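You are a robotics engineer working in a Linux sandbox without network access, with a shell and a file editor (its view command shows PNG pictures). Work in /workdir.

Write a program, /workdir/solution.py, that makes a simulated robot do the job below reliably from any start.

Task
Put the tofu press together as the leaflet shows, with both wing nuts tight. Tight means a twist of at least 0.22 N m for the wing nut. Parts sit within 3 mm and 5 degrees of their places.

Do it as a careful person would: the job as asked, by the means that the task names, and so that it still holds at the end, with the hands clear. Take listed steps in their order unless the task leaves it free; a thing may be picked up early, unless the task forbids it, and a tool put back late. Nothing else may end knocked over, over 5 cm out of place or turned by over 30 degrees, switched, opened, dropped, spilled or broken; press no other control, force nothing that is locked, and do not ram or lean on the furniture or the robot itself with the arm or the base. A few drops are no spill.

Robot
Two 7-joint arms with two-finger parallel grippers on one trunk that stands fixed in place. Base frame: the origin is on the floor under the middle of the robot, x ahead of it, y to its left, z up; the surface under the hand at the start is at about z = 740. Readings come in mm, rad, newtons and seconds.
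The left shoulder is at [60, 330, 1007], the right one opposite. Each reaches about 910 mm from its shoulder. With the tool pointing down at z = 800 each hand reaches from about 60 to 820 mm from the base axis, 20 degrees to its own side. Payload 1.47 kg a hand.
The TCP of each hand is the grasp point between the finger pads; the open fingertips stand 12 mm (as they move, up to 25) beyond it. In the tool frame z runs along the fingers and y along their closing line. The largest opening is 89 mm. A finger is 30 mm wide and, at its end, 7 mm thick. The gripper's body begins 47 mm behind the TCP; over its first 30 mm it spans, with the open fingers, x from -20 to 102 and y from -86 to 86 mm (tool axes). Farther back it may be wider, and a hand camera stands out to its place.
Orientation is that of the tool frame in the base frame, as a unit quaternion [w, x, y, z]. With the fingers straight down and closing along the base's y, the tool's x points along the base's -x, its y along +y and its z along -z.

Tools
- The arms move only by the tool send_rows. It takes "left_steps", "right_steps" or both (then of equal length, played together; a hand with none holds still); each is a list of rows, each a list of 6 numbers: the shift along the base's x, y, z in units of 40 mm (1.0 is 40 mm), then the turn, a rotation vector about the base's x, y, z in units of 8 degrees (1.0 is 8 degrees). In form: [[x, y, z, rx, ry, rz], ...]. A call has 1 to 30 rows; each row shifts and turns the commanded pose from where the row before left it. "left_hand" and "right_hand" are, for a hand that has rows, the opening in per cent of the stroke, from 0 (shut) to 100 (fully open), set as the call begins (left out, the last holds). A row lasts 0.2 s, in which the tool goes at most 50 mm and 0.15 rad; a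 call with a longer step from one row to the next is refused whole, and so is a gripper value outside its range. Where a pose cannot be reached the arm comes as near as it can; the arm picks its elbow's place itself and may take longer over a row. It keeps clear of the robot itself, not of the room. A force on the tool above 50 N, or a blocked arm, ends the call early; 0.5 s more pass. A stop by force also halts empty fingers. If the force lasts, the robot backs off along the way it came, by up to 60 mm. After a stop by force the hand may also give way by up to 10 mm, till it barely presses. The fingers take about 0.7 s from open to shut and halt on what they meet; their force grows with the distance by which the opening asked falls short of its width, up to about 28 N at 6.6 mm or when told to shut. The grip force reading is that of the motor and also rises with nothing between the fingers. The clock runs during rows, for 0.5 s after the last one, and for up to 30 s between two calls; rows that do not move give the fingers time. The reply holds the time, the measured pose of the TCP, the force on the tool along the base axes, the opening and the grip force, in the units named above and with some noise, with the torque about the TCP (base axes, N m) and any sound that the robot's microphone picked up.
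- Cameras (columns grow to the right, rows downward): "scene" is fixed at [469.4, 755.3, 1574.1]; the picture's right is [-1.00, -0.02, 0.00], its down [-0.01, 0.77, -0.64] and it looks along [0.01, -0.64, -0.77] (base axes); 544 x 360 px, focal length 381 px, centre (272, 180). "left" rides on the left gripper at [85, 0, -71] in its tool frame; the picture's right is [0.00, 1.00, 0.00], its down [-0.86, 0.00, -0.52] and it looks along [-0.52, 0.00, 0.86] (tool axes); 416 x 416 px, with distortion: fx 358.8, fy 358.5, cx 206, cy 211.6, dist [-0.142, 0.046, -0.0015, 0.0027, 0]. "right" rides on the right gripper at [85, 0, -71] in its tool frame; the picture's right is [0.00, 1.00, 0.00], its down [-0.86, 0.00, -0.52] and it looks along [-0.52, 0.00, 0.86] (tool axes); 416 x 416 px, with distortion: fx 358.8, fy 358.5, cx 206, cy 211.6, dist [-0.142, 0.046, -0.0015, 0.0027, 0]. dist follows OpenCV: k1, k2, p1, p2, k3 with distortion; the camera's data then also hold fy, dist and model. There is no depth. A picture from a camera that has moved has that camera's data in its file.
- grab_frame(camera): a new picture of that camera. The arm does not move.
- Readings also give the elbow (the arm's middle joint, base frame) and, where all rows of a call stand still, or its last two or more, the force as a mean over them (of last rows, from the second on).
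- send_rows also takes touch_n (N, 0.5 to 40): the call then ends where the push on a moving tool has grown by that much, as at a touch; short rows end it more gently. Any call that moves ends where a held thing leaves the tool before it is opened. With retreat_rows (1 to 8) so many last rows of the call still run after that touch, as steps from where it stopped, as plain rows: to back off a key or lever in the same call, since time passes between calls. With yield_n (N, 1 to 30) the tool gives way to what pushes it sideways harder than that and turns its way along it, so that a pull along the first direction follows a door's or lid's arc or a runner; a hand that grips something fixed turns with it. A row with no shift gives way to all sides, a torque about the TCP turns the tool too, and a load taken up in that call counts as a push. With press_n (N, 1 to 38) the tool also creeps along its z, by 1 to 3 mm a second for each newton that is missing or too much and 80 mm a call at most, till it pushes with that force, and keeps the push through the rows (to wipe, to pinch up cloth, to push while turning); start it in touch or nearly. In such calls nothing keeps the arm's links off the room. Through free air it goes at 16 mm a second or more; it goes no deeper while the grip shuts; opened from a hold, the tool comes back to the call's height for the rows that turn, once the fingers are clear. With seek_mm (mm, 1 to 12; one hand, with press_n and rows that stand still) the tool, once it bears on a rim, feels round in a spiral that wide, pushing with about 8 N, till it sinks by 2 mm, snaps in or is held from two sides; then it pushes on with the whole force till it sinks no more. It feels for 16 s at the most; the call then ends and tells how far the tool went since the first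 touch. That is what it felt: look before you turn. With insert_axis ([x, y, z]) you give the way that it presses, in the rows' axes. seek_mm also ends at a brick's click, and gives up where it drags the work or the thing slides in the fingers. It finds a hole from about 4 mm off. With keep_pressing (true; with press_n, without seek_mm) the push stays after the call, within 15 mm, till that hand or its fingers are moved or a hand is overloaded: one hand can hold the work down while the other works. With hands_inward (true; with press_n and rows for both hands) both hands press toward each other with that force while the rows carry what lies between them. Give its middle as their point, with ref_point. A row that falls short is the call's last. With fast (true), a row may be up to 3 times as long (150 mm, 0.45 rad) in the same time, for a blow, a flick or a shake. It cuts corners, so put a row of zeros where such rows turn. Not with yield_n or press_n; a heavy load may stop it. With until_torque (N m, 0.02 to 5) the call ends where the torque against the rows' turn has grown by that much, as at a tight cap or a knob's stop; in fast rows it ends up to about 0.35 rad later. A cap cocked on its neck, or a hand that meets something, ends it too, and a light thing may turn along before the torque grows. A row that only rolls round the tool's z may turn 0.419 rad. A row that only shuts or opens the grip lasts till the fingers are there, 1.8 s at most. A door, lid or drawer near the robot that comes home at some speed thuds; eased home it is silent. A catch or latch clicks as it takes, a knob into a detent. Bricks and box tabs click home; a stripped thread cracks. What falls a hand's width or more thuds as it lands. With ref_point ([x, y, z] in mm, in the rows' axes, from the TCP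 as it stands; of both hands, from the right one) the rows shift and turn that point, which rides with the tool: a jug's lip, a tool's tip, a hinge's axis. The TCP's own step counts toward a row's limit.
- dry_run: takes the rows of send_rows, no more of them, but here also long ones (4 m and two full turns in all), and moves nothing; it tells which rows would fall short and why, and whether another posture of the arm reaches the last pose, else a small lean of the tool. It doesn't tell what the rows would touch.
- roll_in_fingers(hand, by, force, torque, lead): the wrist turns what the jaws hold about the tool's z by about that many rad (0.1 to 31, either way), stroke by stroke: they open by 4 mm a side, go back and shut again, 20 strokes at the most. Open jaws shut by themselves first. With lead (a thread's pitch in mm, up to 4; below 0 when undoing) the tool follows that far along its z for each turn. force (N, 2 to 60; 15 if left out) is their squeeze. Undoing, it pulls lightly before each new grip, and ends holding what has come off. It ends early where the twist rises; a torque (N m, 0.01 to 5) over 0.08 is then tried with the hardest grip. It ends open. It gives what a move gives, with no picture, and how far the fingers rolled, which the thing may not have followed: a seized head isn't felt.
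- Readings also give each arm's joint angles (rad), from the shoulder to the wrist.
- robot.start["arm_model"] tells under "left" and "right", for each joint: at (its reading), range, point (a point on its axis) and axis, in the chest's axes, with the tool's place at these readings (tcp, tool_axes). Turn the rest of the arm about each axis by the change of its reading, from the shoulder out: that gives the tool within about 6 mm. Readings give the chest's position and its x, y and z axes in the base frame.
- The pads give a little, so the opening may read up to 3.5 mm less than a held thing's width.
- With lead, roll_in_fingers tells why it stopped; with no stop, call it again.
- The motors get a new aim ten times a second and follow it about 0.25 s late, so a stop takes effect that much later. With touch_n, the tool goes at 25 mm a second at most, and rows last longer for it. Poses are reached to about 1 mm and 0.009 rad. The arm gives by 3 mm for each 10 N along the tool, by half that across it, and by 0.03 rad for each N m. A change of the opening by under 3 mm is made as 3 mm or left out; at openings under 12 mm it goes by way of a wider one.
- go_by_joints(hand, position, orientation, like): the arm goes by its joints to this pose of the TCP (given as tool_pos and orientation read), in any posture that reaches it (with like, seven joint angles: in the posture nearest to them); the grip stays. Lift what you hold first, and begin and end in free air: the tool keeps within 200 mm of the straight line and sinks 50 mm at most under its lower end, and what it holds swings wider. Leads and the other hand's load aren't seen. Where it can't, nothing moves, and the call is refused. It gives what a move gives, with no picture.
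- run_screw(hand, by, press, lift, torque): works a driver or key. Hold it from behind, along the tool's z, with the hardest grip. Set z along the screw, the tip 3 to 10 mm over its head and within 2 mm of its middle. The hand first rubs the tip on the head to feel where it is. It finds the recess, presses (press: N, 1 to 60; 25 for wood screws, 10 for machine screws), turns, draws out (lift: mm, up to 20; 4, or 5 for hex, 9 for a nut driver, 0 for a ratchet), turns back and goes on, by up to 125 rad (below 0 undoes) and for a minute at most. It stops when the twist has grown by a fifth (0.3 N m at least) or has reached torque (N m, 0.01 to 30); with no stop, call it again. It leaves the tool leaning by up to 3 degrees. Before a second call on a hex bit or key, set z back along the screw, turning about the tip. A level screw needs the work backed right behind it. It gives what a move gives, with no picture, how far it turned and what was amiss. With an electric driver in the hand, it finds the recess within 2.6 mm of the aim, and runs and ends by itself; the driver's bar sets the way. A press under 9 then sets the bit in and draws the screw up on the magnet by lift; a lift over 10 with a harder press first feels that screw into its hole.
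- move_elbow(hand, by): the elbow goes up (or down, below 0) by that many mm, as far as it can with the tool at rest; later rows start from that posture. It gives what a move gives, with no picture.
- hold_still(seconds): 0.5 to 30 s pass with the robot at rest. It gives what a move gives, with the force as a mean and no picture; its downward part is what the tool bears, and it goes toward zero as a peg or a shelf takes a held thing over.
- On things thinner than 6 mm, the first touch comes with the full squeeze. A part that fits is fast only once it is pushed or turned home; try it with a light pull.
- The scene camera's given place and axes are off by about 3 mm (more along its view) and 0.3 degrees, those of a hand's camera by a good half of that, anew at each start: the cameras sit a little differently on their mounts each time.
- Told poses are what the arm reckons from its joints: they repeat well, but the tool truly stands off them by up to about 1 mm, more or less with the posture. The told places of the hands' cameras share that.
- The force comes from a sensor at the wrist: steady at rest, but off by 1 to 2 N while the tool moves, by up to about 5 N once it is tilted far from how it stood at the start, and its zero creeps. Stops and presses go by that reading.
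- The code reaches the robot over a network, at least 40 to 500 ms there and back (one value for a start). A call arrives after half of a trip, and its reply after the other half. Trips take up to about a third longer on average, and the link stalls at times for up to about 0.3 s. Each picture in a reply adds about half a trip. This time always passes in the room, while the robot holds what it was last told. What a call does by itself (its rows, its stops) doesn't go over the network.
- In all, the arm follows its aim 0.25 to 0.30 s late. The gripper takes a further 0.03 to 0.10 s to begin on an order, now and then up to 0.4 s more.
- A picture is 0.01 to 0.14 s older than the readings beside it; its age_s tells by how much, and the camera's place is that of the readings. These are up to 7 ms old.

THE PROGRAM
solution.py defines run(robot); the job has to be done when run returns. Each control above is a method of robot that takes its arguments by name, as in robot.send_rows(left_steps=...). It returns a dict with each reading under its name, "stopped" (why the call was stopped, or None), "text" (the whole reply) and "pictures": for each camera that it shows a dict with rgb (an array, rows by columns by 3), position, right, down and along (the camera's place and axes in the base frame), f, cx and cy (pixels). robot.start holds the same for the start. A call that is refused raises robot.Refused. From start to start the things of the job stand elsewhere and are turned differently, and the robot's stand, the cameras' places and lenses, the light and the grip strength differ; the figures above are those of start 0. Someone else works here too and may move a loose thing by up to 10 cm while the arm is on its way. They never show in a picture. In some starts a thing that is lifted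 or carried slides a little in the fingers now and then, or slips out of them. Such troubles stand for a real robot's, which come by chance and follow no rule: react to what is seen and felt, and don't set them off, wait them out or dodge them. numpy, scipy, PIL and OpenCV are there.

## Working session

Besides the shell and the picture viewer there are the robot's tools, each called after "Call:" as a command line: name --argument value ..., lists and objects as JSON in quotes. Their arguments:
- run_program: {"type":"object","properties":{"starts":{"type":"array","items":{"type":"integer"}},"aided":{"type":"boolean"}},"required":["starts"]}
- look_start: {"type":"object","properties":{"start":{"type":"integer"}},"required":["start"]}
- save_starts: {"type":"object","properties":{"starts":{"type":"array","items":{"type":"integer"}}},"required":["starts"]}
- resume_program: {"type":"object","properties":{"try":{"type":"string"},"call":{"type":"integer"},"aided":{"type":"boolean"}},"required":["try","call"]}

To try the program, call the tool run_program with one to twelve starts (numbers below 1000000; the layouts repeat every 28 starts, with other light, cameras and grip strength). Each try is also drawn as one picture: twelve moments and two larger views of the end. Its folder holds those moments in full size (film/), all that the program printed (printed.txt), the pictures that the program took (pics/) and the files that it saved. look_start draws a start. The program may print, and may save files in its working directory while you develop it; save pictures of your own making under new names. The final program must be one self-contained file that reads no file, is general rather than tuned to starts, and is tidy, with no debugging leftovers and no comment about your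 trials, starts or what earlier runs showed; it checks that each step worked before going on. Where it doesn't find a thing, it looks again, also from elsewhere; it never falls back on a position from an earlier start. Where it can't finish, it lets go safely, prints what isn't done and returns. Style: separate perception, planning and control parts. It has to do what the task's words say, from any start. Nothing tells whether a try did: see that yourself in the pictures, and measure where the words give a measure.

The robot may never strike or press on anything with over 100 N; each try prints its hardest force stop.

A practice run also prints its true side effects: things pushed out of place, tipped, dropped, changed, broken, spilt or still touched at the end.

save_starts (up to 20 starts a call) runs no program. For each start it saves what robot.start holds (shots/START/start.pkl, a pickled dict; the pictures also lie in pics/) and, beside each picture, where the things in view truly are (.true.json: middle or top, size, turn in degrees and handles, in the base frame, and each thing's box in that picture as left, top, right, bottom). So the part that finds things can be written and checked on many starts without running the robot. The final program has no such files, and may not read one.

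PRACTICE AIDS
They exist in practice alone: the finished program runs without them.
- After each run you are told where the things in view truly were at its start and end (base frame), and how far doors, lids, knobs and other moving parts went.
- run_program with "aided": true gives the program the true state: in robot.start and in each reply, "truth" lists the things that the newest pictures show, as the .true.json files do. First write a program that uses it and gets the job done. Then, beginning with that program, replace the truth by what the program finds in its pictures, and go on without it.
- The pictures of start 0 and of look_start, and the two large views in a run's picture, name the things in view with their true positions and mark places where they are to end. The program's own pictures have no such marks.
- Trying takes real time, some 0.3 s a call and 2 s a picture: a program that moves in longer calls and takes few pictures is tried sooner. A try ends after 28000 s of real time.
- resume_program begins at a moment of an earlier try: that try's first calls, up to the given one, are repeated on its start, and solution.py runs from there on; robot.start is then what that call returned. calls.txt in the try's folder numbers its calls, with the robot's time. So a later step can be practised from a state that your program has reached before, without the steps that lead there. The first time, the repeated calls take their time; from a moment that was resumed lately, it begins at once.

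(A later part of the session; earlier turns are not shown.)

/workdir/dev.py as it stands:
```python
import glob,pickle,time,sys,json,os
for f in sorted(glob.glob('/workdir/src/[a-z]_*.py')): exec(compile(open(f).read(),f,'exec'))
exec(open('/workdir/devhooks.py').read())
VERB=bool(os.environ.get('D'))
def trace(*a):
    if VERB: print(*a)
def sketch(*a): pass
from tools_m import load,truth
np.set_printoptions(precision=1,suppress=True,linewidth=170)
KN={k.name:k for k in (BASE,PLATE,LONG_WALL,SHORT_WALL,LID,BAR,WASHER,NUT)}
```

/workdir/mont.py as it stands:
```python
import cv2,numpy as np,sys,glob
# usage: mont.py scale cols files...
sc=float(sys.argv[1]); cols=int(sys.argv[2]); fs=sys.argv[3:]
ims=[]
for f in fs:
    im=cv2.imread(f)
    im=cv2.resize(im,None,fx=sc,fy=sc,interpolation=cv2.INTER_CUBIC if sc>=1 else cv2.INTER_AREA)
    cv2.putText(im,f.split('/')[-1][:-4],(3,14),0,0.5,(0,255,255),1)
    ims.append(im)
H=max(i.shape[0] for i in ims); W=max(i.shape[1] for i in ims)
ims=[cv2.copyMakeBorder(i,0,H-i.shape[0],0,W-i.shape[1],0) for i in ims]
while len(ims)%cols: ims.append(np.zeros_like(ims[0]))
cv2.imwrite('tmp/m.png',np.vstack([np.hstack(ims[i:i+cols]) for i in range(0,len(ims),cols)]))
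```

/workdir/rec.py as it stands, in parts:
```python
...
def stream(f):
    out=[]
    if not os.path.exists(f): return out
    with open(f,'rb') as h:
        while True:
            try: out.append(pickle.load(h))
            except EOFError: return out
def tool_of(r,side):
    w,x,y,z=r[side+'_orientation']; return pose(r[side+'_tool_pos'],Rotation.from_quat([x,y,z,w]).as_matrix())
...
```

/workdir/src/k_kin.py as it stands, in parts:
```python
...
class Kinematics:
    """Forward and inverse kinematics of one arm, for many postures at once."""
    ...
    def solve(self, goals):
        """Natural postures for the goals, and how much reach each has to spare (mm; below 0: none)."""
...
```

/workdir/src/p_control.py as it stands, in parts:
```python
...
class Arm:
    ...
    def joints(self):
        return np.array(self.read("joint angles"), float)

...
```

```bash
cd /workdir && python mont.py 0.6 3 runs/012_start1/k0062_align.jpg runs/012_start1/k0099_seated.jpg runs/012_start1/k0111_align.jpg runs/012_start1/k0141_seated.jpg runs/012_start1/k0153_align.jpg runs/012_start1/k0160_seated.jpg; cat runs/012_start1/printed.txt | cut -c1-200 | head -40; cat src/d_vision.py
```

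```text
Trying again: the right hand was stopped 165 mm and 117 degrees from its aim.
Trying again: the left hand was stopped 208 mm and 90 degrees from its aim.
Trying again: the right hand was stopped 279 mm and 54 degrees from its aim.
Trying again: the short wall did not come up.
Trying again: the short wall is not where it was.
Trying another viewpoint: the left hand was stopped 42 mm and 25 degrees from its aim
Trying again: no short wall is to be seen.
Giving up: a step failed again and again.
Not done: a short wall is not in place; a pressing lid is not in place; a pressing lid is not in place; a press bar is not in place; a nylon washer is not in place; a nylon washer is not in place; a w
# ======================================================================================
# Perception: pictures, material colours, fitting shapes to edges, searching for parts.
# ======================================================================================
# Colours of the materials against the mat's: log(R/G), log(G/B), log(G); middles and spreads.
SWATCHES = {
    "mat": [((0.00, 0.00, -0.05), (0.04, 0.03, 0.25)), ((0.00, 0.04, -0.7), (0.05, 0.05, 0.3))],
    "table": [((0.35, 0.00, -0.15), (0.02, 0.025, 0.22)), ((0.35, 0.02, -0.7), (0.03, 0.035, 0.25))],
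    "dark": [((0.49, -0.01, -0.35), (0.04, 0.04, 0.2)), ((0.51, 0.12, -1.15), (0.07, 0.07, 0.25))],
    "light": [((0.44, 0.28, -0.25), (0.035, 0.05, 0.22)), ((0.35, 0.15, 0.35), (0.06, 0.04, 0.15))],
    "brass": [((0.33, 0.9, -0.8), (0.13, 0.22, 0.35)), ((0.39, 0.52, 0.05), (0.05, 0.08, 0.22)),
              ((0.29, 0.35, 0.35), (0.06, 0.05, 0.18)), ((0.18, 0.55, -0.55), (0.1, 0.13, 0.25))],
    "white": [((0.21, -0.17, 0.5), (0.03, 0.04, 0.18)), ((0.21, -0.1, 0.0), (0.045, 0.04, 0.25))],
    "black": [((0.26, -0.11, -1.15), (0.035, 0.045, 0.3))],
}
SIZE = 480
CENTRE = SIZE / 2


class Lens:
    """A hand's camera: how to straighten its pictures, and how it truly sits on the tool."""

    def __init__(self, picture, tool):
        self.f = float(picture["f"])
        told = np.array([[self.f, 0, picture["cx"]], [0, picture.get("fy", self.f), picture["cy"]], [0, 0, 1]])
        ideal = np.array([[self.f, 0, CENTRE], [0, self.f, CENTRE], [0, 0, 1]])
        bend = np.array(picture.get("dist", np.zeros(5)), float)
        self.maps = cv2.initUndistortRectifyMap(told, bend, None, ideal, (SIZE, SIZE), cv2.CV_32FC1)
        rows, columns = picture["rgb"].shape[:2]
        self.valid = (self.maps[0] > 3) & (self.maps[0] < columns - 4) & (self.maps[1] > 3) & (self.maps[1] < rows - 4)
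        self.mount = inv(tool) @ self.told_pose(picture)
        self.error = np.zeros(6)
        self.mat_colour = np.array([118.0, 143.0, 113.0])

    @staticmethod
    def told_pose(picture):
        return pose(picture["position"], orthonormal(np.array([picture[k] for k in ("right", "down", "along")]).T))

    def balance(self, rgb):
        """The mat's colour in this picture, or as last seen."""
        r, g, b = small = rgb[::4, ::4].reshape(-1, 3).T + 4.0
        green = (g > 1.08 * r) & (g > b) & (g > 50) & (b > 0.72 * r)
        if green.sum() > 300:
            self.mat_colour = np.median(small[:, green], 1)
        return self.mat_colour


class View:
    """One straightened picture, with the place of its camera and of the fingers in it."""

    def __init__(self, lens, picture, tool, width):
        self.lens, self.told, self.tool = lens, Lens.told_pose(picture), tool
        self.fingers, self.pads = (finger_shape(width), tool), pad_outline(width)
        self.balance = lens.balance(picture["rgb"])
        self.image = cv2.remap(picture["rgb"].astype(np.float32), *lens.maps, cv2.INTER_CUBIC).clip(0, 255)
        self.shares = {}
        self.place()

    def place(self, shift=(0.0, 0.0, 0.0)):
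        self.shift = np.array(shift)
        self.pose = shifted(self.told @ nudged(np.eye(4), self.lens.error), shift)
        self.eye, self.to_camera = self.pose[:3, 3], inv(self.pose)

    def project(self, points):
        c = apply(self.to_camera, points)
        return CENTRE + self.lens.f * c[..., :2] / np.maximum(c[..., 2:], 5)

    def at(self, layer, points):
        """A layer's values where these points show; the layer's corner value stands for outside."""
        u = np.clip(self.project(points) + 0.5, 0, SIZE - 1).astype(int)
        return layer[u[..., 1], u[..., 0]]

    def share(self, material):
        """How likely each pixel is to show this material, from 0 to 255."""
        if not self.shares:
            logs = np.log((cv2.GaussianBlur(self.image, (0, 0), 0.7) + 4) / self.balance.astype(np.float32))
            tones = [logs[..., 0] - logs[..., 1], logs[..., 1] - logs[..., 2], logs[..., 1]]
            odds = {name: sum((1 + sum(((t - m) / s) ** 2 for t, m, s in zip(tones, middle, spread)) / 6) ** -4.5
                              / float(np.prod(spread) * len(swatches)) for middle, spread in swatches)
                    for name, swatches in SWATCHES.items()}
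            total = sum(odds.values()) + 1e-3
            self.shares.update({name: (255 * o / total * self.lens.valid).astype(np.uint8) for name, o in odds.items()})
        return self.shares[material]

    def outline(self, placed, grow=0):
        """The pixels that these placed shapes cover."""
        mask = np.zeros((SIZE, SIZE), np.uint8)
        for shape, T in placed:
            for corners in self.project(apply(T, shape.corners())):
                hull = cv2.convexHull((corners.clip(-4000, 4000) * 8).astype(np.int32))
                cv2.fillConvexPoly(mask, hull, 1, cv2.LINE_8, 3)
        return (cv2.dilate(mask, np.ones((2 * grow + 1,) * 2, np.uint8)) if grow else mask) > 0

    def evidence(self, material, known):
        """For each pixel, from -1 to 1, whether it shows a not yet known thing of this material."""
        share = self.share(material).astype(np.float32)
        if material == "brass":
            share = share + 0.3 * self.share("light")
        elif material == "light":
            share = share + 0.5 * self.share("brass")
        layer = (share / 127.5 - 1).astype(np.float32)
        others = self.outline([(s, T) for s, T in known if s.colour not in (material, None)], 1)
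        layer[others] = np.clip(layer[others], -0.3, 0.3 if material == "brass" else 1)
        layer[self.outline([(s, T) for s, T in known if s.colour in (material, None)] + [self.fingers], 2)] = 0
        return layer * self.lens.valid


class EdgeMatch:
    """The edges of a placed shape that a view should show, each paired with an edge in the picture."""

    def __init__(self, shape, T, view, blockers, reach):
        R, points = T[:3, :3], apply(T, shape.edge)
        sight = unit(view.eye - points) @ R
        a, b = (shape.face_a * sight).sum(1), (shape.face_b * sight).sum(1)
        rim = ((a > 0) != (b > 0)) & ~shape.inner
        shown = np.where(shape.inner, a > 0.15, rim | ((np.minimum(a, b) > 0.06) & ~shape.smooth))
        i = np.flatnonzero(shown & view.at(view.lens.valid, points))
        i = i[~Solids([(shape, T)]).hides(points[i], view.eye, -0.2, 1.5)]
        i = i[~Solids([view.fingers] * (shape.colour != "black")).hides(points[i], view.eye, 1.0)]
        i = i[~blockers.hides(points[i], view.eye, 0.3, 2.5)]
        self.view, self.local, self.rim, self.count = view, shape.edge[i], rim[i], len(i)
        self.normal, self.target = np.zeros((2, self.count, 2))
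        self.trust, self.support = np.zeros((2, self.count))
        if self.count:
            spot = view.project(points[i])
            along = unit(view.project(points[i] + 0.1 * shape.tangent[i] @ R.T) - spot)
            outward = view.project(points[i] + 0.1 * (shape.face_a[i] + shape.face_b[i]) @ R.T) - spot
            self.normal = along[:, ::-1] * [1, -1]
            self.normal *= np.where((self.normal * outward).sum(1) < 0, -1, 1)[:, None]
            onto_a = ((view.project(points[i] - 0.1 * shape.face_b[i] @ R.T) - spot) * self.normal).sum(1)
            more_lit = (shape.face_a[i] - shape.face_b[i]) @ R[2]
            brighter = np.sign(onto_a * more_lit) * (np.abs(more_lit) > 0.5) * ~self.rim * (shape.colour != "brass")
            self.scan(spot, along, shape.colour, shape.inner[i], brighter, reach)

    def scan(self, spot, along, material, inner, brighter, reach):
        """Look across each edge for the best step in colour; faces that look up are the brighter ones."""
        steps = np.arange(-reach - 3, reach + 3.01, 0.5)
        line = spot[:, None] + steps[:, None] * self.normal[:, None]

        def sample(layer, aside=0.0, how=cv2.INTER_LINEAR):
            grid = (line + aside * along[:, None]).astype(np.float32)
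            return cv2.remap(layer, grid[..., 0], grid[..., 1], how)

        colour = sum(sample(self.view.image, k, cv2.INTER_CUBIC) for k in (-1, 0, 1)) / 3
        change = colour[:, 6:-4] - colour[:, 4:-6]
        hue = change - change.mean(2, keepdims=True)
        slope = np.sqrt((change ** 2).sum(2) + 8 * (hue ** 2).sum(2))
        peak = (slope[:, 1:-1] >= slope[:, 2:]) & (slope[:, 1:-1] >= slope[:, :-2])
        strength = slope[:, 1:-1] / (slope[:, 1:-1] + 6 + 0.1 * colour[:, 6:-6].mean(2))
        own = sample(self.view.share(material)) / 255
        inside = np.maximum(own[:, 1:-11], own[:, 3:-9])
        outside = np.minimum(own[:, 11:-1], own[:, 9:-3])
        fits = np.where(self.rim[:, None], (0.3 + 0.7 * inside) * (1 - 0.4 * outside),
                        0.3 + 0.5 * np.where(inner[:, None], np.maximum(inside, outside), (inside + outside) / 2))
        fits = fits * np.where(change[:, 1:-1].sum(2) * brighter[:, None] < 0, 0.35, 1)
        steps = steps[6:-6]
        merit = peak * strength ** 2 * fits * (sample(self.view.lens.valid.astype(np.uint8))[:, 6:-6] > 0)
        k, n = (merit * np.exp(-(steps / (0.75 * reach)) ** 2 / 2)).argmax(1), np.arange(self.count)
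        before, here, after = slope[n, k], slope[n, k + 1], slope[n, k + 2]
        away = steps[k] + np.clip(0.25 * (after - before) / np.maximum(2 * here - before - after, 1e-3), -0.5, 0.5)
        self.target = spot + away[:, None] * self.normal
        self.trust = np.minimum(1, 2.5 * merit[n, k])
        self.support = self.trust * np.exp(-(away / 0.9) ** 2 / 2)

    def terms(self, T, reach):
        """Normal equations for steps of the shape, the view and the lens; outlines may look fat or thin."""
        points = apply(T, self.local)
        c = apply(self.view.to_camera, points)
        miss = ((self.target - self.view.project(points)) * self.normal).sum(1)
        pull = np.c_[self.normal, -(self.normal * c[:, :2]).sum(1) / c[:, 2]] * self.view.lens.f / c[:, 2:]
        world = pull @ self.view.pose[:3, :3].T
        rows = np.c_[world, np.cross(points - T[:3, 3], world), -world, -pull, -np.cross(c, pull), miss]
        weights = self.trust / (1 + (miss / (0.35 * reach)) ** 2) ** 2 * min(1.0, (2 / reach) ** 2)
        fat = (weights * self.rim) @ rows
        return rows.T @ (rows * weights[:, None]) - np.outer(fat, fat) / (weights @ self.rim + 0.4 ** -2)


def doubt(shift, spin, R=np.eye(3)):
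    """The weight of a belief in a pose: spreads in mm and degrees, along and about the axes R."""
    spreads = np.r_[np.broadcast_to(shift, 3), np.radians(np.broadcast_to(spin, 3))]
    axes = np.kron(np.eye(2), R)
    return axes @ np.diag(spreads ** -2.0) @ axes.T


class Fit:
    """A shape, a belief in its pose (which may go with a carrier's), and what pictures make of it."""

    def __init__(self, shape, guess, belief, start=None, carrier=None):
        self.shape, self.guess, self.belief, self.carrier = shape, guess, belief, carrier
        self.pose = guess if start is None else start
        self.count, self.quality, self.spread = 0, 0.0, None

    def expected(self):
        return self.carrier.pose @ inv(self.carrier.guess) @ self.guess if self.carrier else self.guess


def belief_terms(fits, size):
    """The normal equations of the beliefs alone."""
    H, g = np.zeros((size, size)), np.zeros(size)
    for i, fit in enumerate(fits):
        J = np.eye(6, size, 6 * i)
        if fit.carrier:
            k = 6 * fits.index(fit.carrier)
            J[:, k:k + 6] = -np.eye(6)
            J[:3, k + 3:k + 6] = np.cross(np.eye(3), fit.pose[:3, 3] - fit.carrier.pose[:3, 3])
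        H += J.T @ fit.belief @ J
        g += J.T @ fit.belief @ offset(fit.pose, fit.expected())
    return H, g


def adjust(fits, views, known, reaches=(8, 5, 3, 2, 1.5), slack=0.4, calibrate=False):
    """Move shapes, and the views within their slack, until the shapes' edges lie on the pictures' edges."""
    views, n = [copy.copy(v) for v in views], 6 * len(fits)
    size = n + 3 * len(views) + 6
    firmness = np.r_[np.repeat(np.broadcast_to(slack, len(views)) ** -2.0, 3),
                     np.diag(doubt((1.5, 1.5, 3), 0.2)) * (1 if calibrate else 1e6)]

    def match(reach):
        blockers = [Solids(known + [(f.shape, f.pose) for f in fits if f is not fit]) for fit in fits]
        return [(i, j, EdgeMatch(fit.shape, fit.pose, view, blockers[i], reach))
                for i, fit in enumerate(fits) for j, view in enumerate(views)]

    for reach in reaches:
        matches = [m for m in match(reach) if m[2].count]
        pads = [EdgeMatch(v.pads, shifted(v.tool, v.shift), v, Solids([]), 1.5 * reach) for v in views * calibrate]
        for _ in range(3):
            H, g = belief_terms(fits, size)
            for view, edges in zip(views, pads):
                terms = edges.terms(shifted(view.tool, view.shift), 1.5 * reach) / len(views)
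                H[-6:, -6:] += terms[9:-1, 9:-1]
                g[-6:] += terms[9:-1, -1]
            H[n:, n:] += np.diag(firmness)
            g[n:] -= firmness * np.concatenate([v.shift for v in views] + [views[0].lens.error * calibrate])
            for i, j, edges in matches:
                terms = edges.terms(fits[i].pose, reach)
                k = np.r_[6 * i:6 * i + 6, n + 3 * j:n + 3 * j + 3, size - 6:size]
                H[np.ix_(k, k)] += terms[:-1, :-1]
                g[k] += terms[:-1, -1]
            step = np.linalg.solve(H, g)
            for i, fit in enumerate(fits):
                fit.pose = nudged(fit.pose, step[6 * i:6 * i + 6])
            if calibrate:
                views[0].lens.error = views[0].lens.error + step[-6:]
            for j, view in enumerate(views):
                view.place(view.shift + step[n + 3 * j:n + 3 * j + 3])
    matches, spread = match(1.5), np.linalg.inv(H)
    for i, fit in enumerate(fits):
        own = [edges for k, _, edges in matches if k == i]
        fit.count = sum(edges.count for edges in own)
        fit.quality = sum(edges.support.sum() for edges in own) / (fit.count + 10)
        fit.spread = spread[6 * i:6 * i + 6, 6 * i:6 * i + 6]
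    return fits[0]


def covered(layer, view, corners):
    """The sum of a layer over the pixels that these boxes cover, in square mm at their distance."""
    spots = view.project(corners)
    low = np.clip(spots.min((0, 1)), 0, SIZE - 1).astype(int)
    high = np.clip(spots.max((0, 1)) + 2, 1, SIZE).astype(int)
    patch = layer[low[1]:high[1], low[0]:high[0]]
    if not patch.size:
        return 0.0
    mask = np.zeros(patch.shape, np.uint8)
    for box in ((spots - low).clip(-4000, 4000) * 8).astype(np.int32):
        cv2.fillConvexPoly(mask, cv2.convexHull(box), 1, cv2.LINE_8, 3)
    return float(patch[mask > 0].sum()) * (np.linalg.norm(corners.mean((0, 1)) - view.eye) / view.lens.f) ** 2


def best_apart(positions, rotations, scores, spacing, degrees, count):
    """Indices of the best scores, leaving out those that lie much as a better one does."""
    left, chosen = np.argsort(-scores), []
    while len(left) and len(chosen) < count:
        chosen.append(left[0])
        alike = np.einsum("nij,ij->n", rotations[left], rotations[left[0]]) > 1 + 2 * np.cos(np.radians(degrees))
        left = left[~(alike & (np.linalg.norm(positions[left] - positions[left[0]], axis=1) < spacing))]
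    return np.array(chosen, int)


def leaders(positions, scores, each):
    """Indices of the best scores, with at most so many from each 50 mm square."""
    cells = (positions[:, :2] // 50) @ [1, 1000]
    order = np.lexsort((-scores, cells))
    order = order[np.arange(len(order)) - np.searchsorted(cells[order], cells[order]) < each]
    return order[np.argsort(-scores[order])]


class Search:
    """Looks in several views for parts of one kind that lie on the ground beside the known things."""

    def __init__(self, kind, views, known, ground):
        self.kind, self.views, self.ground, self.known = kind, views, ground, known
        self.layers = [v.evidence(kind.shape.colour, known) for v in views]
        if kind.shape.colour == "white":
            for view, layer in zip(views, self.layers):
                labels = ndimage.label(ndimage.binary_opening(layer > 0, iterations=2))[0]
                largest = 12 * (kind.radius * view.lens.f / (view.eye[2] - TABLE_Z - 20)) ** 2
                layer[(np.bincount(labels.ravel()) > largest)[labels] & (labels > 0)] = 0
        self.boxes, self.attitudes = kind.shape.corners(), kind.attitudes()
        self.feet = kind.corners[np.unique((kind.corners @ self.attitudes[:, 2].T).argsort(0)[:4])]

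    def rest_height(self, spots, R):
        feet = self.feet @ R.T
        return (self.ground(spots[..., None, :] + feet[:, :2]) - feet[:, 2]).max(-1)

    def cover(self, T, layers=None):
        placed = apply(T, self.boxes)
        return sum(covered(layer, v, placed) for v, layer in zip(self.views, layers or self.layers))

    def spots(self, low, high):
        """Places between low and high where the views show something of the part's colour."""
        axes = [np.arange(a, b + 1, self.kind.step) for a, b in zip(low, high)]
        spots = np.stack(np.meshgrid(*axes), -1).reshape(-1, 2)
        grown = [cv2.dilate(layer, np.ones((7, 7), np.uint8)) for layer in self.layers]
        lifts = np.unique(np.round(-(self.feet @ self.attitudes[:, 2].T).min(0) / 8) * 8)
        heat = np.max([sum(v.at(g, np.c_[spots, self.ground(spots) + lift]) for v, g in zip(self.views, grown))
                       for lift in lifts], 0)
        return spots[np.argsort(-heat)[:min(500000 // len(self.attitudes), (heat > 0.5).sum())]]

    def guesses(self, spots, count):
        """Rough poses over these spots that cover the most evidence, no one place getting all of them."""
        kind = self.kind
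        at = np.vstack([np.c_[spots, self.rest_height(spots, R)] for R in self.attitudes])
        R, scores = np.repeat(self.attitudes, len(spots), 0), 0
        order = np.random.default_rng(0).permutation(len(kind.skin))
        for probes, each, keep in ((order[:8], 2500, 20000), (order[8:70], 400, 3000)):
            points = at[:, None] + 0.85 * kind.skin[probes] @ R.transpose(0, 2, 1)
            scores = scores + sum(v.at(layer, points).sum(1) for v, layer in zip(self.views, self.layers))
            best = leaders(at, scores, each)[:keep]
            at, R, scores = at[best], R[best], scores[best]
        best = best_apart(at, R, scores, 1.5 * kind.step, min(25, 700 / kind.radius), 600)
        best = best[leaders(at[best], scores[best], 40)[:200]]
        at, R = at[best], R[best]
        scores = np.array([self.cover(pose(p, r)) for p, r in zip(at, R)])
        best = best_apart(at, R, scores, max(3 * kind.step, 0.4 * kind.radius), 35, 60)
        best = best[leaders(at[best], scores[best], 5 if kind.small else 2)[:count]]
        return [pose(at[i], R[i]) for i in best if scores[i] > 0]

    def climb(self, T):
        """Slide and turn a pose on the ground to where it covers the most evidence."""
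        best, size = self.cover(T), float(self.kind.step)
        for _ in range(25):
            before = best
            long = unit(T[:3, 0] * [1, 1, 0] + 1e-6 * X)
            for way in (np.r_[long, 0, 0, 0], np.r_[np.cross(Z, long), 0, 0, 0], np.r_[0, 0, 0, Z / self.kind.radius]):
                for sign in (1, -1):
                    trial = nudged(T, sign * size * way)
                    trial[2, 3] = self.rest_height(trial[:2, 3], trial[:3, :3])
                    score = self.cover(trial)
                    if score > best:
                        T, best = trial, score
                        break
            size /= 2 if best == before else 1
            if size < 0.7:
                break
        return T

    def examine(self, guess):
        """The fit near a guess, with how purely it covers evidence."""
        shape = self.kind.shape
        views = [v for v in self.views if v.at(v.lens.valid, apply(guess, self.kind.skin)).mean() > 0.2]
        tilt = 1 if np.abs(guess[2, :3]).max() > 0.999 and not self.kind.small else 10
        views = views or self.views
        rough = adjust([Fit(shape, guess, doubt((5, 5, 0.3 * tilt), (tilt, tilt, 10)))], views, self.known, (6, 4))
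        fit = adjust([Fit(shape, rough.pose, doubt((5, 5, 2), 10))], views, self.known, (4, 3, 2, 2))
        fit.purity = self.purity(fit.pose)
        return fit

    def purity(self, T):
        """How far the pixels that a part at T would cover have its colour, from -1 to 1."""
        return self.cover(T) / (self.cover(T, [np.abs(layer) for layer in self.layers]) + 120)

    def run(self, low, high, count=10):
        """The fits found between low and high, the best borne out first."""
        spots = self.spots(low, high)
        fits = [self.examine(self.climb(T)) for T in self.guesses(spots, count)] if len(spots) else []
        fits = [f for f in fits if f.purity > 0.1 and f.count > 25]
        return sorted(fits, key=lambda f: -f.quality)
```

View /workdir/tmp/m.png

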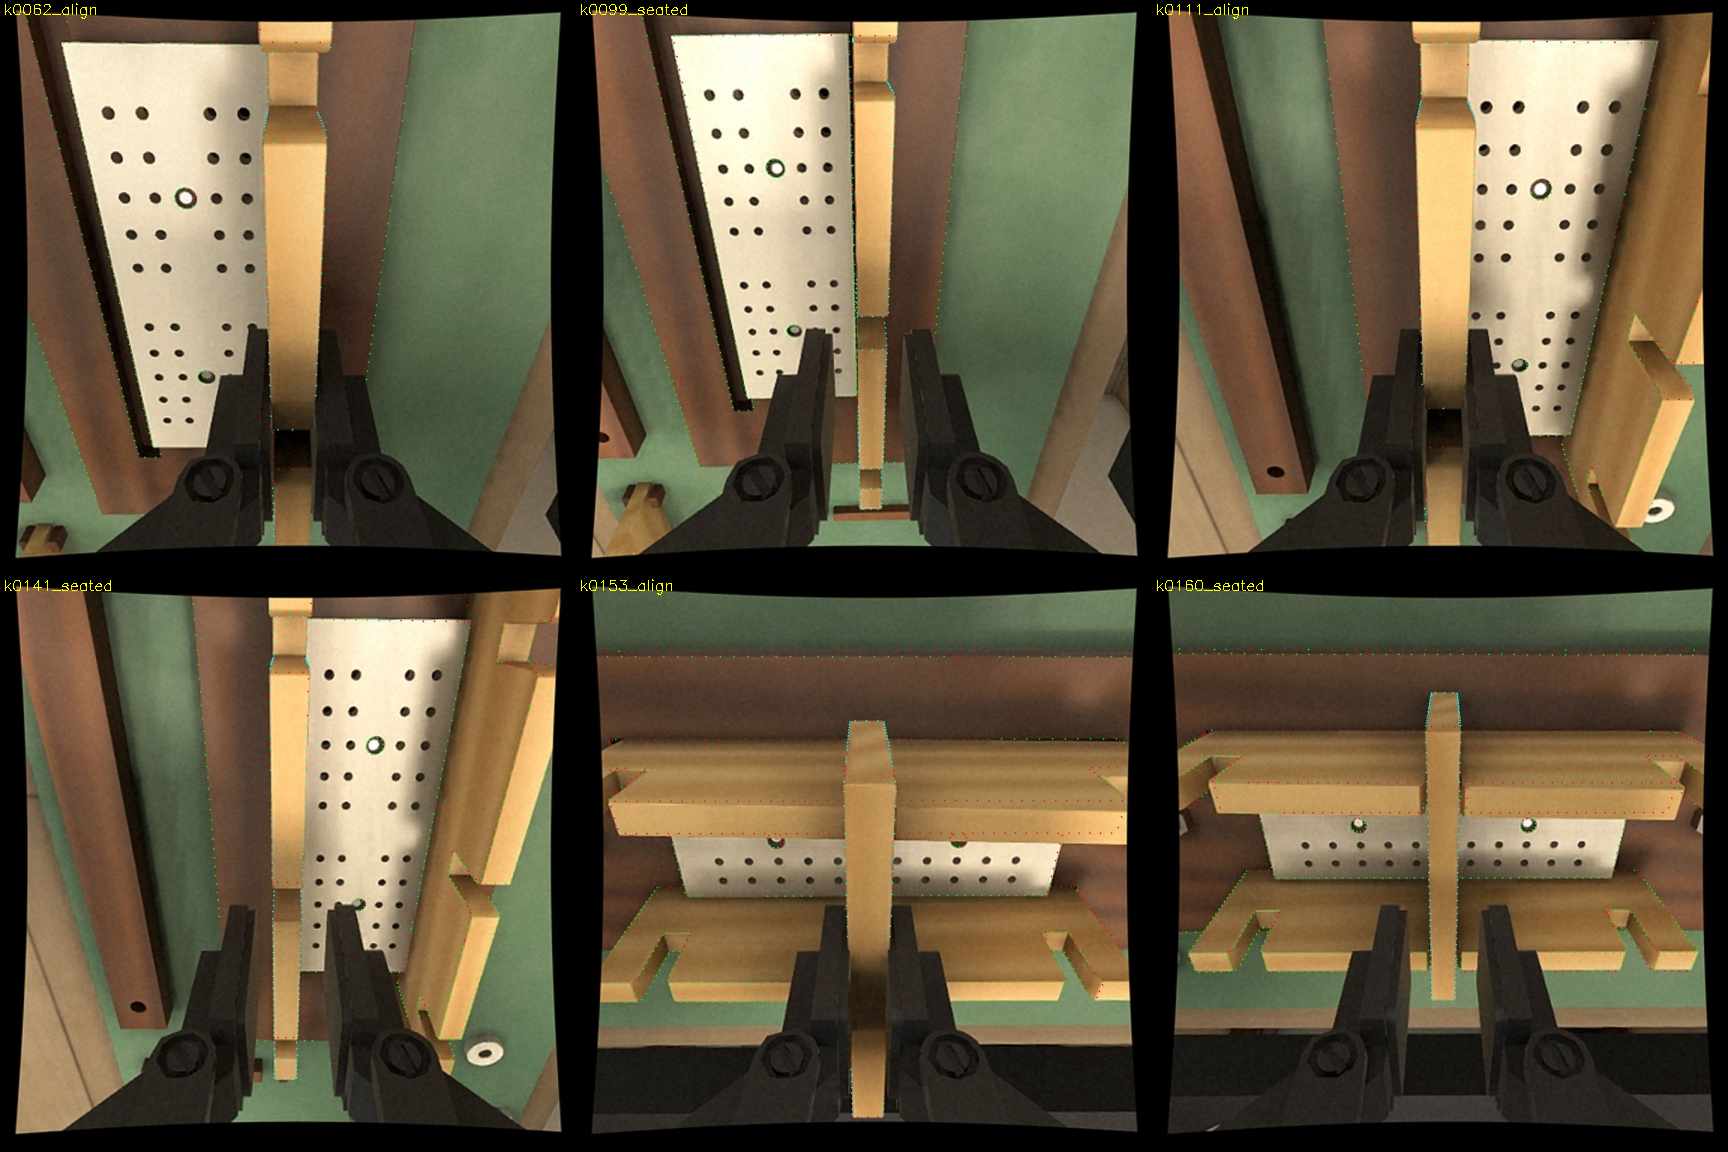

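```bash
cd /workdir && cat rec.py; cut -c1-170 runs/012_start1/trace.txt | grep -v "review" | sed -n '/^160 short/,$p' | grep -v "press q" | head -70
```

```text
from dev import *
def stream(f):
    out=[]
    if not os.path.exists(f): return out
    with open(f,'rb') as h:
        while True:
            try: out.append(pickle.load(h))
            except EOFError: return out
def tool_of(r,side):
    w,x,y,z=r[side+'_orientation']; return pose(r[side+'_tool_pos'],Rotation.from_quat([x,y,z,w]).as_matrix())
class Rec:
    def __init__(s,run):
        s.dir=glob.glob(f'runs/{run}')[0]; s.pics={r[0]:r for r in stream(s.dir+'/pictures.pkl')}; s.fits={r[0]:r for r in stream(s.dir+'/fits.pkl')}; s.L={}
        s.err={}
        for n,r in s.fits.items():
            if n in s.pics: s.err[s.pics[n][1]]=r[2][-1]
        for n in sorted(s.pics)[:13]: s.view(n)
    def view(s,n):
        _,side,p,r,_=s.pics[n]; p=dict(p); p['rgb']=cv2.imdecode(p['rgb'],1); T=tool_of(r,side)
        if side not in s.L: s.L[side]=Lens(p,T); s.L[side].error=s.err.get(side,np.zeros(6))
        return View(s.L[side],p,T,r[side+'_gripper_width'])
    def placed(s,n): return [(KN[k].shape,T) for k,T in s.fits[n][3]]
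160 short wall SEAT right cost 13.4 [500.2 -96.3 780.3] tilt 0.21 lean 29.9 30.1 w 10 skew 0 firm True to [448.8 71.5 810.6] 0.12
164    confirm [-0.1 1.4 -0.1 0.0 0.2 0.0] q 0.84 p 0.82 n 119
166    at part [-0.3 0.3 -0.2 0.0 0.1 -0.1] False
167    gripped 9.9 10 (-0.50 -0.10 0.50)
169    STOP stopped in row 10 (right hand): the held thing left the tool; the commanded pose is now the measured one
169    SOUND heard: thud
169 TROUBLE the right hand was stopped 165 mm and 117 degrees from its aim
178    found short wall [516.0 -99.0 787.0] q 0.87 p 0.68 n 513
178 short wall SEAT left cost 15.0 [575.5 -96.0 780.4] tilt 0.07 lean 30.0 30.1 w 10 skew 0 firm True to [448.8 71.5 810.6] 0.12
182    confirm [-1.6 0.1 -0.2 -0.0 0.1 -0.1] q 0.88 p 0.85 n 119
184    at part [-0.1 -0.9 0.4 -0.0 -0.3 0.0] False
185    gripped 9.9 10 (0.20 0.30 0.40)
187    STOP stopped in row 4 (left hand): the held thing left the tool; the commanded pose is now the measured one
187 TROUBLE the left hand was stopped 208 mm and 90 degrees from its aim
195    found short wall [573.0 -96.0 780.0] q 0.87 p 0.85 n 563
196 short wall SEAT left cost 15.0 [573.1 -96.1 780.1] tilt 0.17 lean 30.0 30.1 w 10 skew 0 firm True to [448.8 71.5 810.6] 0.12
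200    confirm [0.2 0.2 -0.0 -0.1 0.2 -0.0] q 0.86 p 0.84 n 119
202    at part [0.0 0.4 -0.0 0.0 0.2 0.2] False
203    gripped 9.9 10 (1.3 0.20 0.30)
208    held q 0.57 74 [0.3 -0.4 -0.1 -0.2 0.5 -0.1] slid 0.65 [1.1 -0.4 -1.4 -0.2 0.0 -0.0]
210    held q 0.56 72 [0.1 0.2 -0.1 0.1 -0.1 0.1] slid 0.71 [0.8 0.2 -1.2 0.1 -0.6 0.1]
216    left 6.7 [-0.7 -0.0 -6.7 0.0 -0.4 0.0]
217    sought 3.6 [-1.1 0.5 -3.6 0.3 0.2 1.1] (-0.50 -1.6 4.6)
221    seated? q 0.79 119 [-0.4 -0.0 0.5 -0.6 0.9 -0.3]
221 short wall SEAT right cost 18.3 [514.2 -99.1 786.6] tilt 6.5 lean 8.5 15.1 w 10 skew 0 firm True to [448.0 227.9 810.7] 0.12
225    confirm [1.2 -0.3 0.4 -0.5 0.8 0.1] q 0.88 p 0.91 n 82
228    at part [0.1 -0.8 0.0 -0.3 0.1 -0.0] False
229    gripped 9.9 10 (-0.10 -0.10 0.30)
231    STOP stopped in row 7 (right hand): the held thing left the tool; the commanded pose is now the measured one
231    SOUND heard: thud
231 TROUBLE the right hand was stopped 279 mm and 54 degrees from its aim
324    found short wall [492.0 -117.0 767.0] q 0.90 p 0.91 n 247
324 short wall DOWN right cost 22.3 [492.1 -117.5 767.5] tilt 86.1 lean 8.1 0.00 w 52 skew 0 firm True to [315.2 -0.9 759.1] 90.0
328    confirm [1.4 -0.1 1.2 -0.3 0.1 0.1] q 0.87 p 0.90 n 187
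330    at part [0.0 0.3 0.1 -0.0 0.2 0.1] False
331    gripped 52.1 52 (-0.40 -0.10 0.10)
345    found short wall [317.0 0.0 760.0] q 0.88 p 0.72 n 629
345 short wall DOWN left cost 20.1 [316.6 0.0 759.7] tilt 90.1 lean 0.10 0.00 w 52 skew 0 firm True to [315.2 -0.9 759.1] 90.0
349    confirm [-1.8 0.2 -0.6 -0.0 0.1 -0.1] q 0.89 p 0.94 n 185
351    at part [0.4 0.4 -0.2 0.3 0.2 0.0] False
352    gripped 52.1 52 (0.40 0.30 0.50)
365    found short wall [314.0 -0.0 759.0] q 0.90 p 0.93 n 629
365 short wall DOWN left cost 24.9 [313.8 -0.1 759.0] tilt 90.2 lean 0.23 0.00 w 52 skew 0 firm True to [315.2 -0.9 759.1] 90.0
368    confirm [0.1 0.0 0.1 0.2 0.2 0.0] q 0.87 p 0.93 n 192
371    at part [0.1 0.1 0.2 0.1 0.3 0.4] False
372    gripped 52.1 52 (0.40 0.00 0.30)
385    found short wall [314.0 -1.0 759.0] q 0.89 p 0.94 n 629
385 short wall DOWN right cost 25.0 [314.2 -1.4 758.9] tilt 90.2 lean 0.18 0.00 w 52 skew 0 firm True to [315.2 -0.9 759.1] 90.0
389    confirm [1.5 -0.8 0.3 -0.2 0.2 0.1] q 0.87 p 0.93 n 192
392    at part [-0.2 0.3 0.2 0.0 0.1 -0.2] False
393    gripped 52.1 52 (0.20 -0.40 2.2)
406    found short wall [315.0 0.0 760.0] q 0.89 p 0.85 n 629
406 short wall DOWN left cost 25.9 [315.2 0.3 760.0] tilt 90.0 lean 0.03 0.00 w 52 skew 0 firm True to [315.2 -0.9 759.1] 90.0
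410    confirm [-1.5 0.1 -0.9 -0.0 -0.1 -0.0] q 0.85 p 0.95 n 142
412    at part [-0.2 0.5 -0.3 -0.2 -0.1 0.2] False
413    gripped 52.1 52 (0.70 0.40 2.3)
426    found short wall [315.0 -1.0 759.0] q 0.90 p 0.94 n 629
426 short wall DOWN right cost 27.2 [314.6 -1.2 759.0] tilt 89.9 lean 0.15 0.00 w 52 skew 0 firm True to [315.2 -0.9 759.1] 90.0
430    confirm [1.6 -0.3 0.4 -0.2 -0.2 0.1] q 0.82 p 0.44 n 140
433    at part [-0.2 0.2 0.3 -0.2 -0.2 -0.1] False
434    gripped 52.1 52 (-0.10 -0.10 0.60)
435    STOP stopped in row 5 (right hand): the held thing left the tool; the commanded pose is now the measured one
435 TROUBLE the short wall did not come up
445    found short wall [317.0 -1.0 760.0] q 0.87 p 0.72 n 629
445 short wall DOWN left cost 19.8 [316.8 -0.7 760.0] tilt 90.0 lean 0.05 0.00 w 52 skew 0 firm True to [315.2 -0.9 759.1] 90.0
449    confirm [0.4 -0.0 -0.9 0.1 0.0 -0.5] q 0.10 p -0.10 n 189
456    found short wall [331.0 -55.0 759.0] q 0.88 p 0.94 n 625
456 TROUBLE the short wall is not where it was
458 short wall DOWN left cost 19.8 [331.2 -55.2 758.9] tilt 90.2 lean 0.21 0.00 w 52 skew 0 firm True to [585.1 179.2 759.1] 90.0
461    confirm [-0.2 0.3 0.1 0.1 0.1 0.0] q 0.90 p 0.95 n 189
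```

View /workdir/runs/012_start1/film.png

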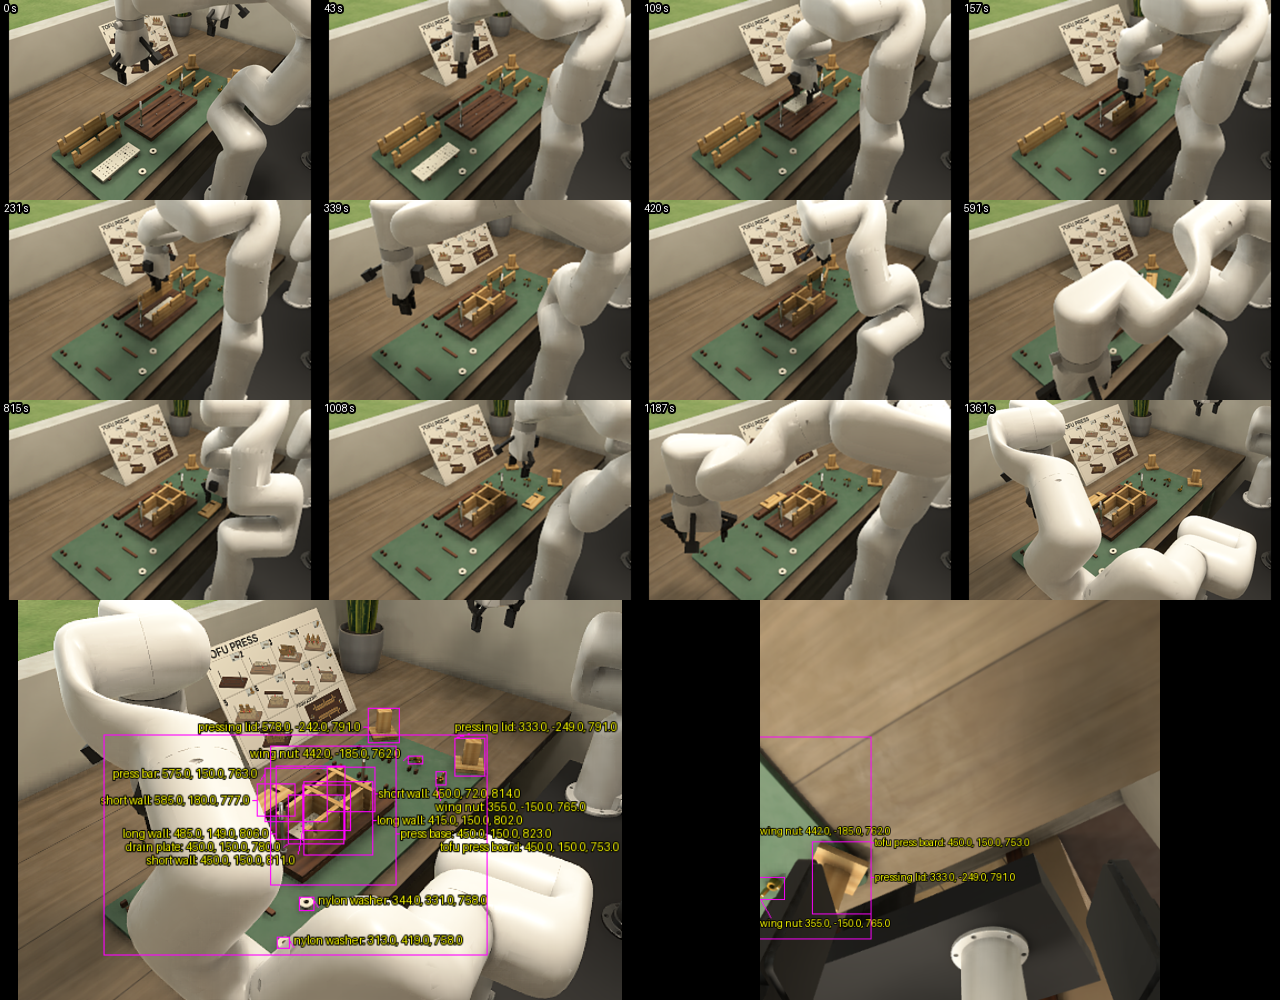

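```bash
cd /workdir && grep -n "bar" runs/012_start1/trace.txt | cut -c1-150 | head -12; cat > t_j.py <<'E'
import sys
from rec import *
L=stream(glob.glob('runs/'+sys.argv[1])[0]+'/log.pkl')
from types import SimpleNamespace
st=stream(glob.glob('runs/'+sys.argv[1])[0]+'/states.pkl')[0]['start']
K={s:Kinematics(st,s) for s in('left','right')}
a,b=int(sys.argv[2]),int(sys.argv[3])
for n,c,arg,r in L:
    if a<=n<=b:
        s='left' if 'left_steps' in arg or arg.get('hand')=='left' else 'right'
        T=tool_of(r,s); q=np.array(r[s+'_joint angles']); qn=K[s].solve([T])[0][0]
        if len(sys.argv)>4 and abs(q[2]-qn[2])<float(sys.argv[4]): continue
        print(n,s[0],len(arg.get(s+'_steps',[])),T[:3,3].round(),q.round(2),'nat',qn[[0,2,6]].round(2),np.round(r[s+'_elbow']),(r['stopped'] or '')[:60])
E
python t_j.py 012_start1 0 700 0.9 | awk 'NR%3==0' | head -40
```

```text
2:29    found press bar [575.0 149.0 763.0] q 0.96 p 0.87 n 1224
127:274    review press bar [575.0 149.0 763.0] q 0.93 p 0.81 n 333
130:281    review press bar [574.0 149.0 763.0] q 0.96 p 0.80 n 705
131:288    review press bar [574.0 149.0 763.0] q 0.91 p 0.83 n 381
134:294    review press bar [574.0 149.0 763.0] q 0.96 p 0.86 n 468
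154:365    review press bar [574.0 149.0 763.0] q 0.78 p -0.03 n 47
162:385    review press bar [574.0 149.0 763.0] q 0.76 p -0.03 n 50
177:426    review press bar [574.0 149.0 763.0] q 0.79 p -0.02 n 48
192:456    review press bar [574.0 149.0 763.0] q 0.80 p -0.03 n 52
207:489    found press bar [564.0 94.0 771.0] q 0.67 p 0.82 n 58
215:509    review press bar [564.0 94.0 771.0] q 0.55 p 0.10 n 164
233:596    found press bar [574.0 149.0 763.0] q 0.82 p 0.78 n 309
40 l 9 [450. 148. 814.] [-0.5  0.2  0.9  2.4 -0.3  0.7 -0.9] nat [ 0.4  0.  -1.1] [ 163.  338. 1286.] 
44 l 2 [450. 148. 806.] [-0.5  0.2  0.9  2.4 -0.3  0.6 -0.9] nat [ 0.4 -0.  -1.1] [ 169.  339. 1284.] 
49 l 11 [450. 148. 844.] [-0.6  0.1  1.   2.4 -0.1  0.7 -1. ] nat [ 0.4 -0.  -1.1] [ 132.  323. 1296.] 
61 l 9 [415. 148. 849.] [-0.7 -0.1  1.2  2.5  0.2  0.7 -1.2] nat [ 0.5  0.  -1.1] [  83.  286. 1301.] 
65 l 2 [415. 149. 842.] [-0.7 -0.1  1.2  2.5  0.2  0.7 -1.2] nat [ 0.5  0.  -1.1] [  88.  290. 1301.] 
68 l 2 [415. 148. 842.] [-0.7 -0.1  1.2  2.5  0.1  0.7 -1.2] nat [ 0.5  0.  -1.1] [  91.  293. 1301.] 
71 l 2 [415. 149. 842.] [-0.7 -0.1  1.2  2.5  0.1  0.7 -1.2] nat [ 0.5  0.  -1.1] [  89.  292. 1301.] 
74 l 2 [415. 149. 842.] [-0.7 -0.1  1.2  2.5  0.1  0.7 -1.2] nat [ 0.5  0.  -1.1] [  88.  291. 1301.] 
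77 l 2 [414. 148. 842.] [-0.7 -0.1  1.2  2.5  0.2  0.7 -1.2] nat [ 0.5  0.  -1.1] [  87.  290. 1301.] 
80 l 2 [414. 148. 842.] [-0.7 -0.1  1.2  2.5  0.1  0.7 -1.2] nat [ 0.5  0.  -1.1] [  90.  292. 1301.] 
83 l 2 [415. 148. 843.] [-0.7 -0.1  1.2  2.5  0.1  0.7 -1.2] nat [ 0.5  0.  -1.1] [  89.  291. 1301.] 
86 l 2 [416. 148. 842.] [-0.7 -0.1  1.2  2.5  0.1  0.7 -1.2] nat [ 0.5  0.  -1.1] [  92.  294. 1301.] 
89 l 2 [415. 147. 842.] [-0.7 -0.1  1.2  2.5  0.1  0.7 -1.2] nat [ 0.5  0.  -1.1] [  90.  293. 1301.] 
92 l 2 [416. 148. 843.] [-0.7 -0.1  1.2  2.5  0.1  0.7 -1.2] nat [ 0.5  0.  -1.1] [  89.  292. 1301.] 
95 l 3 [417. 149. 833.] [-0.7  0.   1.1  2.5 -0.   0.7 -1.1] nat [ 0.5  0.  -1.1] [ 112.  310. 1299.] stopped in row 3 (left hand): it sank and bears again, or is
98 l 11 [418. 149. 879.] [-0.6 -0.2  1.1  2.4  0.2  0.9 -1.3] nat [ 0.5  0.  -1.1] [  64.  276. 1300.] 
211 l 3 [443.  72. 866.] [-0.4 -0.1  1.   2.5 -0.9  0.3 -1.7] nat [ 0.6  0.  -1.7] [  84.  292. 1301.] 
214 l 2 [442.  72. 866.] [-0.4 -0.1  1.   2.5 -0.9  0.3 -1.7] nat [ 0.6  0.  -1.6] [  83.  292. 1301.] 
217 l 3 [444.  72. 844.] [-0.3  0.1  0.9  2.5 -1.2  0.3 -1.5] nat [ 0.6  0.  -1.5] [ 120.  306. 1298.] 
241 r 8 [ 334.  178. 1031.] [ 0.2  0.2  0.9  1.8 -0.   1.  -0.7] nat [ 1.   0.  -0.8] [ 153. -272. 1284.] 
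246 r 1 [418.   8. 978.] [-0.3  0.1  0.9  2.   0.2  1.1  1.7] nat [0.7 0.  1.6] [ 120. -302. 1297.] 
388 r 9 [315.  38. 834.] [ 0.1  0.2  0.9  2.3 -0.3  0.7 -0.4] nat [ 1.  -0.  -0.6] [ 151. -283. 1287.] 
405 r 1 [352. -65. 970.] [-0.7 -0.9  1.2  2.2  0.8  1.4  1.1] nat [ 0.8 -0.   1.8] [ -71. -147. 1202.] 
431 r 5 [316. -41. 817.] [-0.4 -0.   1.3  2.5  0.   0.6 -0.8] nat [ 0.8  0.  -0.7] [  91. -289. 1300.] 
434 r 3 [317. -41. 778.] [-0.3  0.2  1.1  2.5 -0.4  0.5 -0.4] nat [ 0.8  0.  -0.7] [ 162. -310. 1286.] 
438 r 3 [316. -41. 793.] [-0.3  0.2  1.2  2.5 -0.3  0.6 -0.5] nat [ 0.8  0.  -0.7] [ 142. -309. 1292.] 
444 r 1 [353. -66. 970.] [-0.8 -1.   1.2  2.2  0.8  1.5  1.1] nat [ 0.8 -0.   1.8] [ -70. -123. 1177.] 
457 l 3 [354.  62. 971.] [-0.3 -0.4  1.   2.3  0.3  1.2  1.5] nat [ 0.8 -0.   1.9] [ -17.  260. 1286.] 
462 l 5 [331. -55. 816.] [ 0.   0.4  1.   2.2 -0.5  0.8 -0.3] nat [ 1.   0.  -0.6] [ 205.  286. 1263.] 
499 r 11 [ 493. -196.  979.] [-0.8  0.3  1.2  1.8 -0.2  1.4  0.2] nat [ 0.3 -0.  -0.1] [ 163. -367. 1284.] 
529 r 13 [ 476. -391.  979.] [-2.3  0.4  2.2  2.3 -0.2  1.   2.1] nat [-0.2  0.   1.7] [  32. -426. 1287.] 
534 r 9 [588. -90. 979.] [-0.2  0.7  1.1  1.3 -0.8  1.7 -0.6] nat [ 0.5 -0.  -0.9] [ 281. -320. 1206.] 
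562 l 9 [431. 384. 915.] [ 1.2 -0.3 -1.3  2.3 -0.3  1.2  0.4] nat [-0.2  0.   0.2] [  74.  425. 1289.] 
566 r 8 [ 415. -317.  914.] [-1.2 -0.4  1.1  2.4  0.5  1.2  0.3] nat [-0.   0.   0.6] [  68. -219. 1283.] 
573 l 5 [389. 568. 934.] [ 0.7 -0.7 -1.2  2.3 -0.7  1.1  0.3] nat [-0.6  0.  -0.3] [ -35.  481. 1245.] 
578 l 22 [388. 464. 915.] [ 1.  -0.8 -1.1  2.4 -0.9  1.4 -0.7] nat [-0.3  0.  -1.2] [   6.  516. 1233.] 
583 l 14 [483.  86. 914.] [ 2.4 -0.6 -1.6  2.1 -0.9  1.2 -1.2] nat [ 0.6 -0.  -1.7] [ 226.  407. 1242.] 
588 l 8 [576.  47. 914.] [ 2.8 -0.6 -2.2  1.7 -0.4  1.   2.1] nat [0.4 0.  1.7] [ 258.  356. 1228.] 
593 l 20 [512. -85. 925.] [ 3.1 -1.2 -1.6  1.5 -1.3  1.7 -0.6] nat [ 0.8 -0.  -1.2] [ 333.  300. 1121.] 
597 l 16 [541. 253. 940.] [ 2.2 -1.1 -1.3  1.9 -1.2  1.8 -0.8] nat [ 0.2 -0.  -1.4] [ 251.  517. 1139.] 
```

```bash
cd /workdir && cat sub.py resume.py build.py dev.py; python - <<'E'
from rec import *
st=stream('runs/012_start1/states.pkl')[0]['start']
print(np.array(st['arm_model']['left']['range']))
E
```

```text
def sub(f,*pairs):
    s=open(f).read()
    for a,b in zip(pairs[::2],pairs[1::2]):
        assert a in s,(f,a); s=s.replace(a,b)
    open(f,'w').write(s)
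def cut(f,start,end,new):
    s=open(f).read(); i=s.index(start); j=s.index(end,i+1) if end else len(s)
    open(f,'w').write(s[:i]+new+s[j:])
# usage: resume.py run call  -> builds solution.py to go on from the last checkpoint at or before that call
import sys,pickle,base64,zlib,glob,os
d=glob.glob('runs/'+sys.argv[1])[0]; S=[]
with open(d+'/states.pkl','rb') as h:
    while True:
        try: S.append(pickle.load(h))
        except EOFError: break
st=[s for s in S if s['n']<=int(sys.argv[2])][-1]
open('tmp/res.py','w').write('''import base64,zlib
RESUMED=pickle.loads(zlib.decompress(base64.b64decode(%r)))
_run=run
class _Proxy:
    def __init__(s,r): s._r=r; s.start=RESUMED['start']; s.now=r.start if 'left_tool_pos' in r.start else r.send_rows(left_steps=[[0]*6])
    def __getattr__(s,k): return getattr(s._r,k)
def run(robot): _run(_Proxy(robot))
'''%base64.b64encode(zlib.compress(pickle.dumps(st))).decode())
os.system('python build.py dev tmp/res.py '+' '.join(sys.argv[3:])); print('resume',d.split('/')[1],'call',st['n'])
import glob,sys,re
dev=len(sys.argv)>1
s=''.join(open(f).read().rstrip()+'\n\n\n' for f in sorted(glob.glob('/workdir/src/[a-z]_*.py'))).rstrip()+'\n'
if dev:
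    s+=open('/workdir/devhooks.py').read()
    for f in sys.argv[2:]: s+='\n\n'+open(f).read()
else: s=''.join(l for l in s.splitlines(True) if not l.rstrip().endswith('#DEV'))
compile(s,'solution.py','exec'); open('/workdir/solution.py','w').write(s); print(len(s.splitlines()),'lines')
import glob,pickle,time,sys,json,os
for f in sorted(glob.glob('/workdir/src/[a-z]_*.py')): exec(compile(open(f).read(),f,'exec'))
exec(open('/workdir/devhooks.py').read())
VERB=bool(os.environ.get('D'))
def trace(*a):
    if VERB: print(*a)
def sketch(*a): pass
from tools_m import load,truth
np.set_printoptions(precision=1,suppress=True,linewidth=170)
KN={k.name:k for k in (BASE,PLATE,LONG_WALL,SHORT_WALL,LID,BAR,WASHER,NUT)}
[[-3.1  3.1]
 [-2.   2.1]
 [-3.1  3.1]
 [-0.1  3.2]
 [-3.1  3.1]
 [-1.7  3.1]
 [-3.1  3.1]]
```

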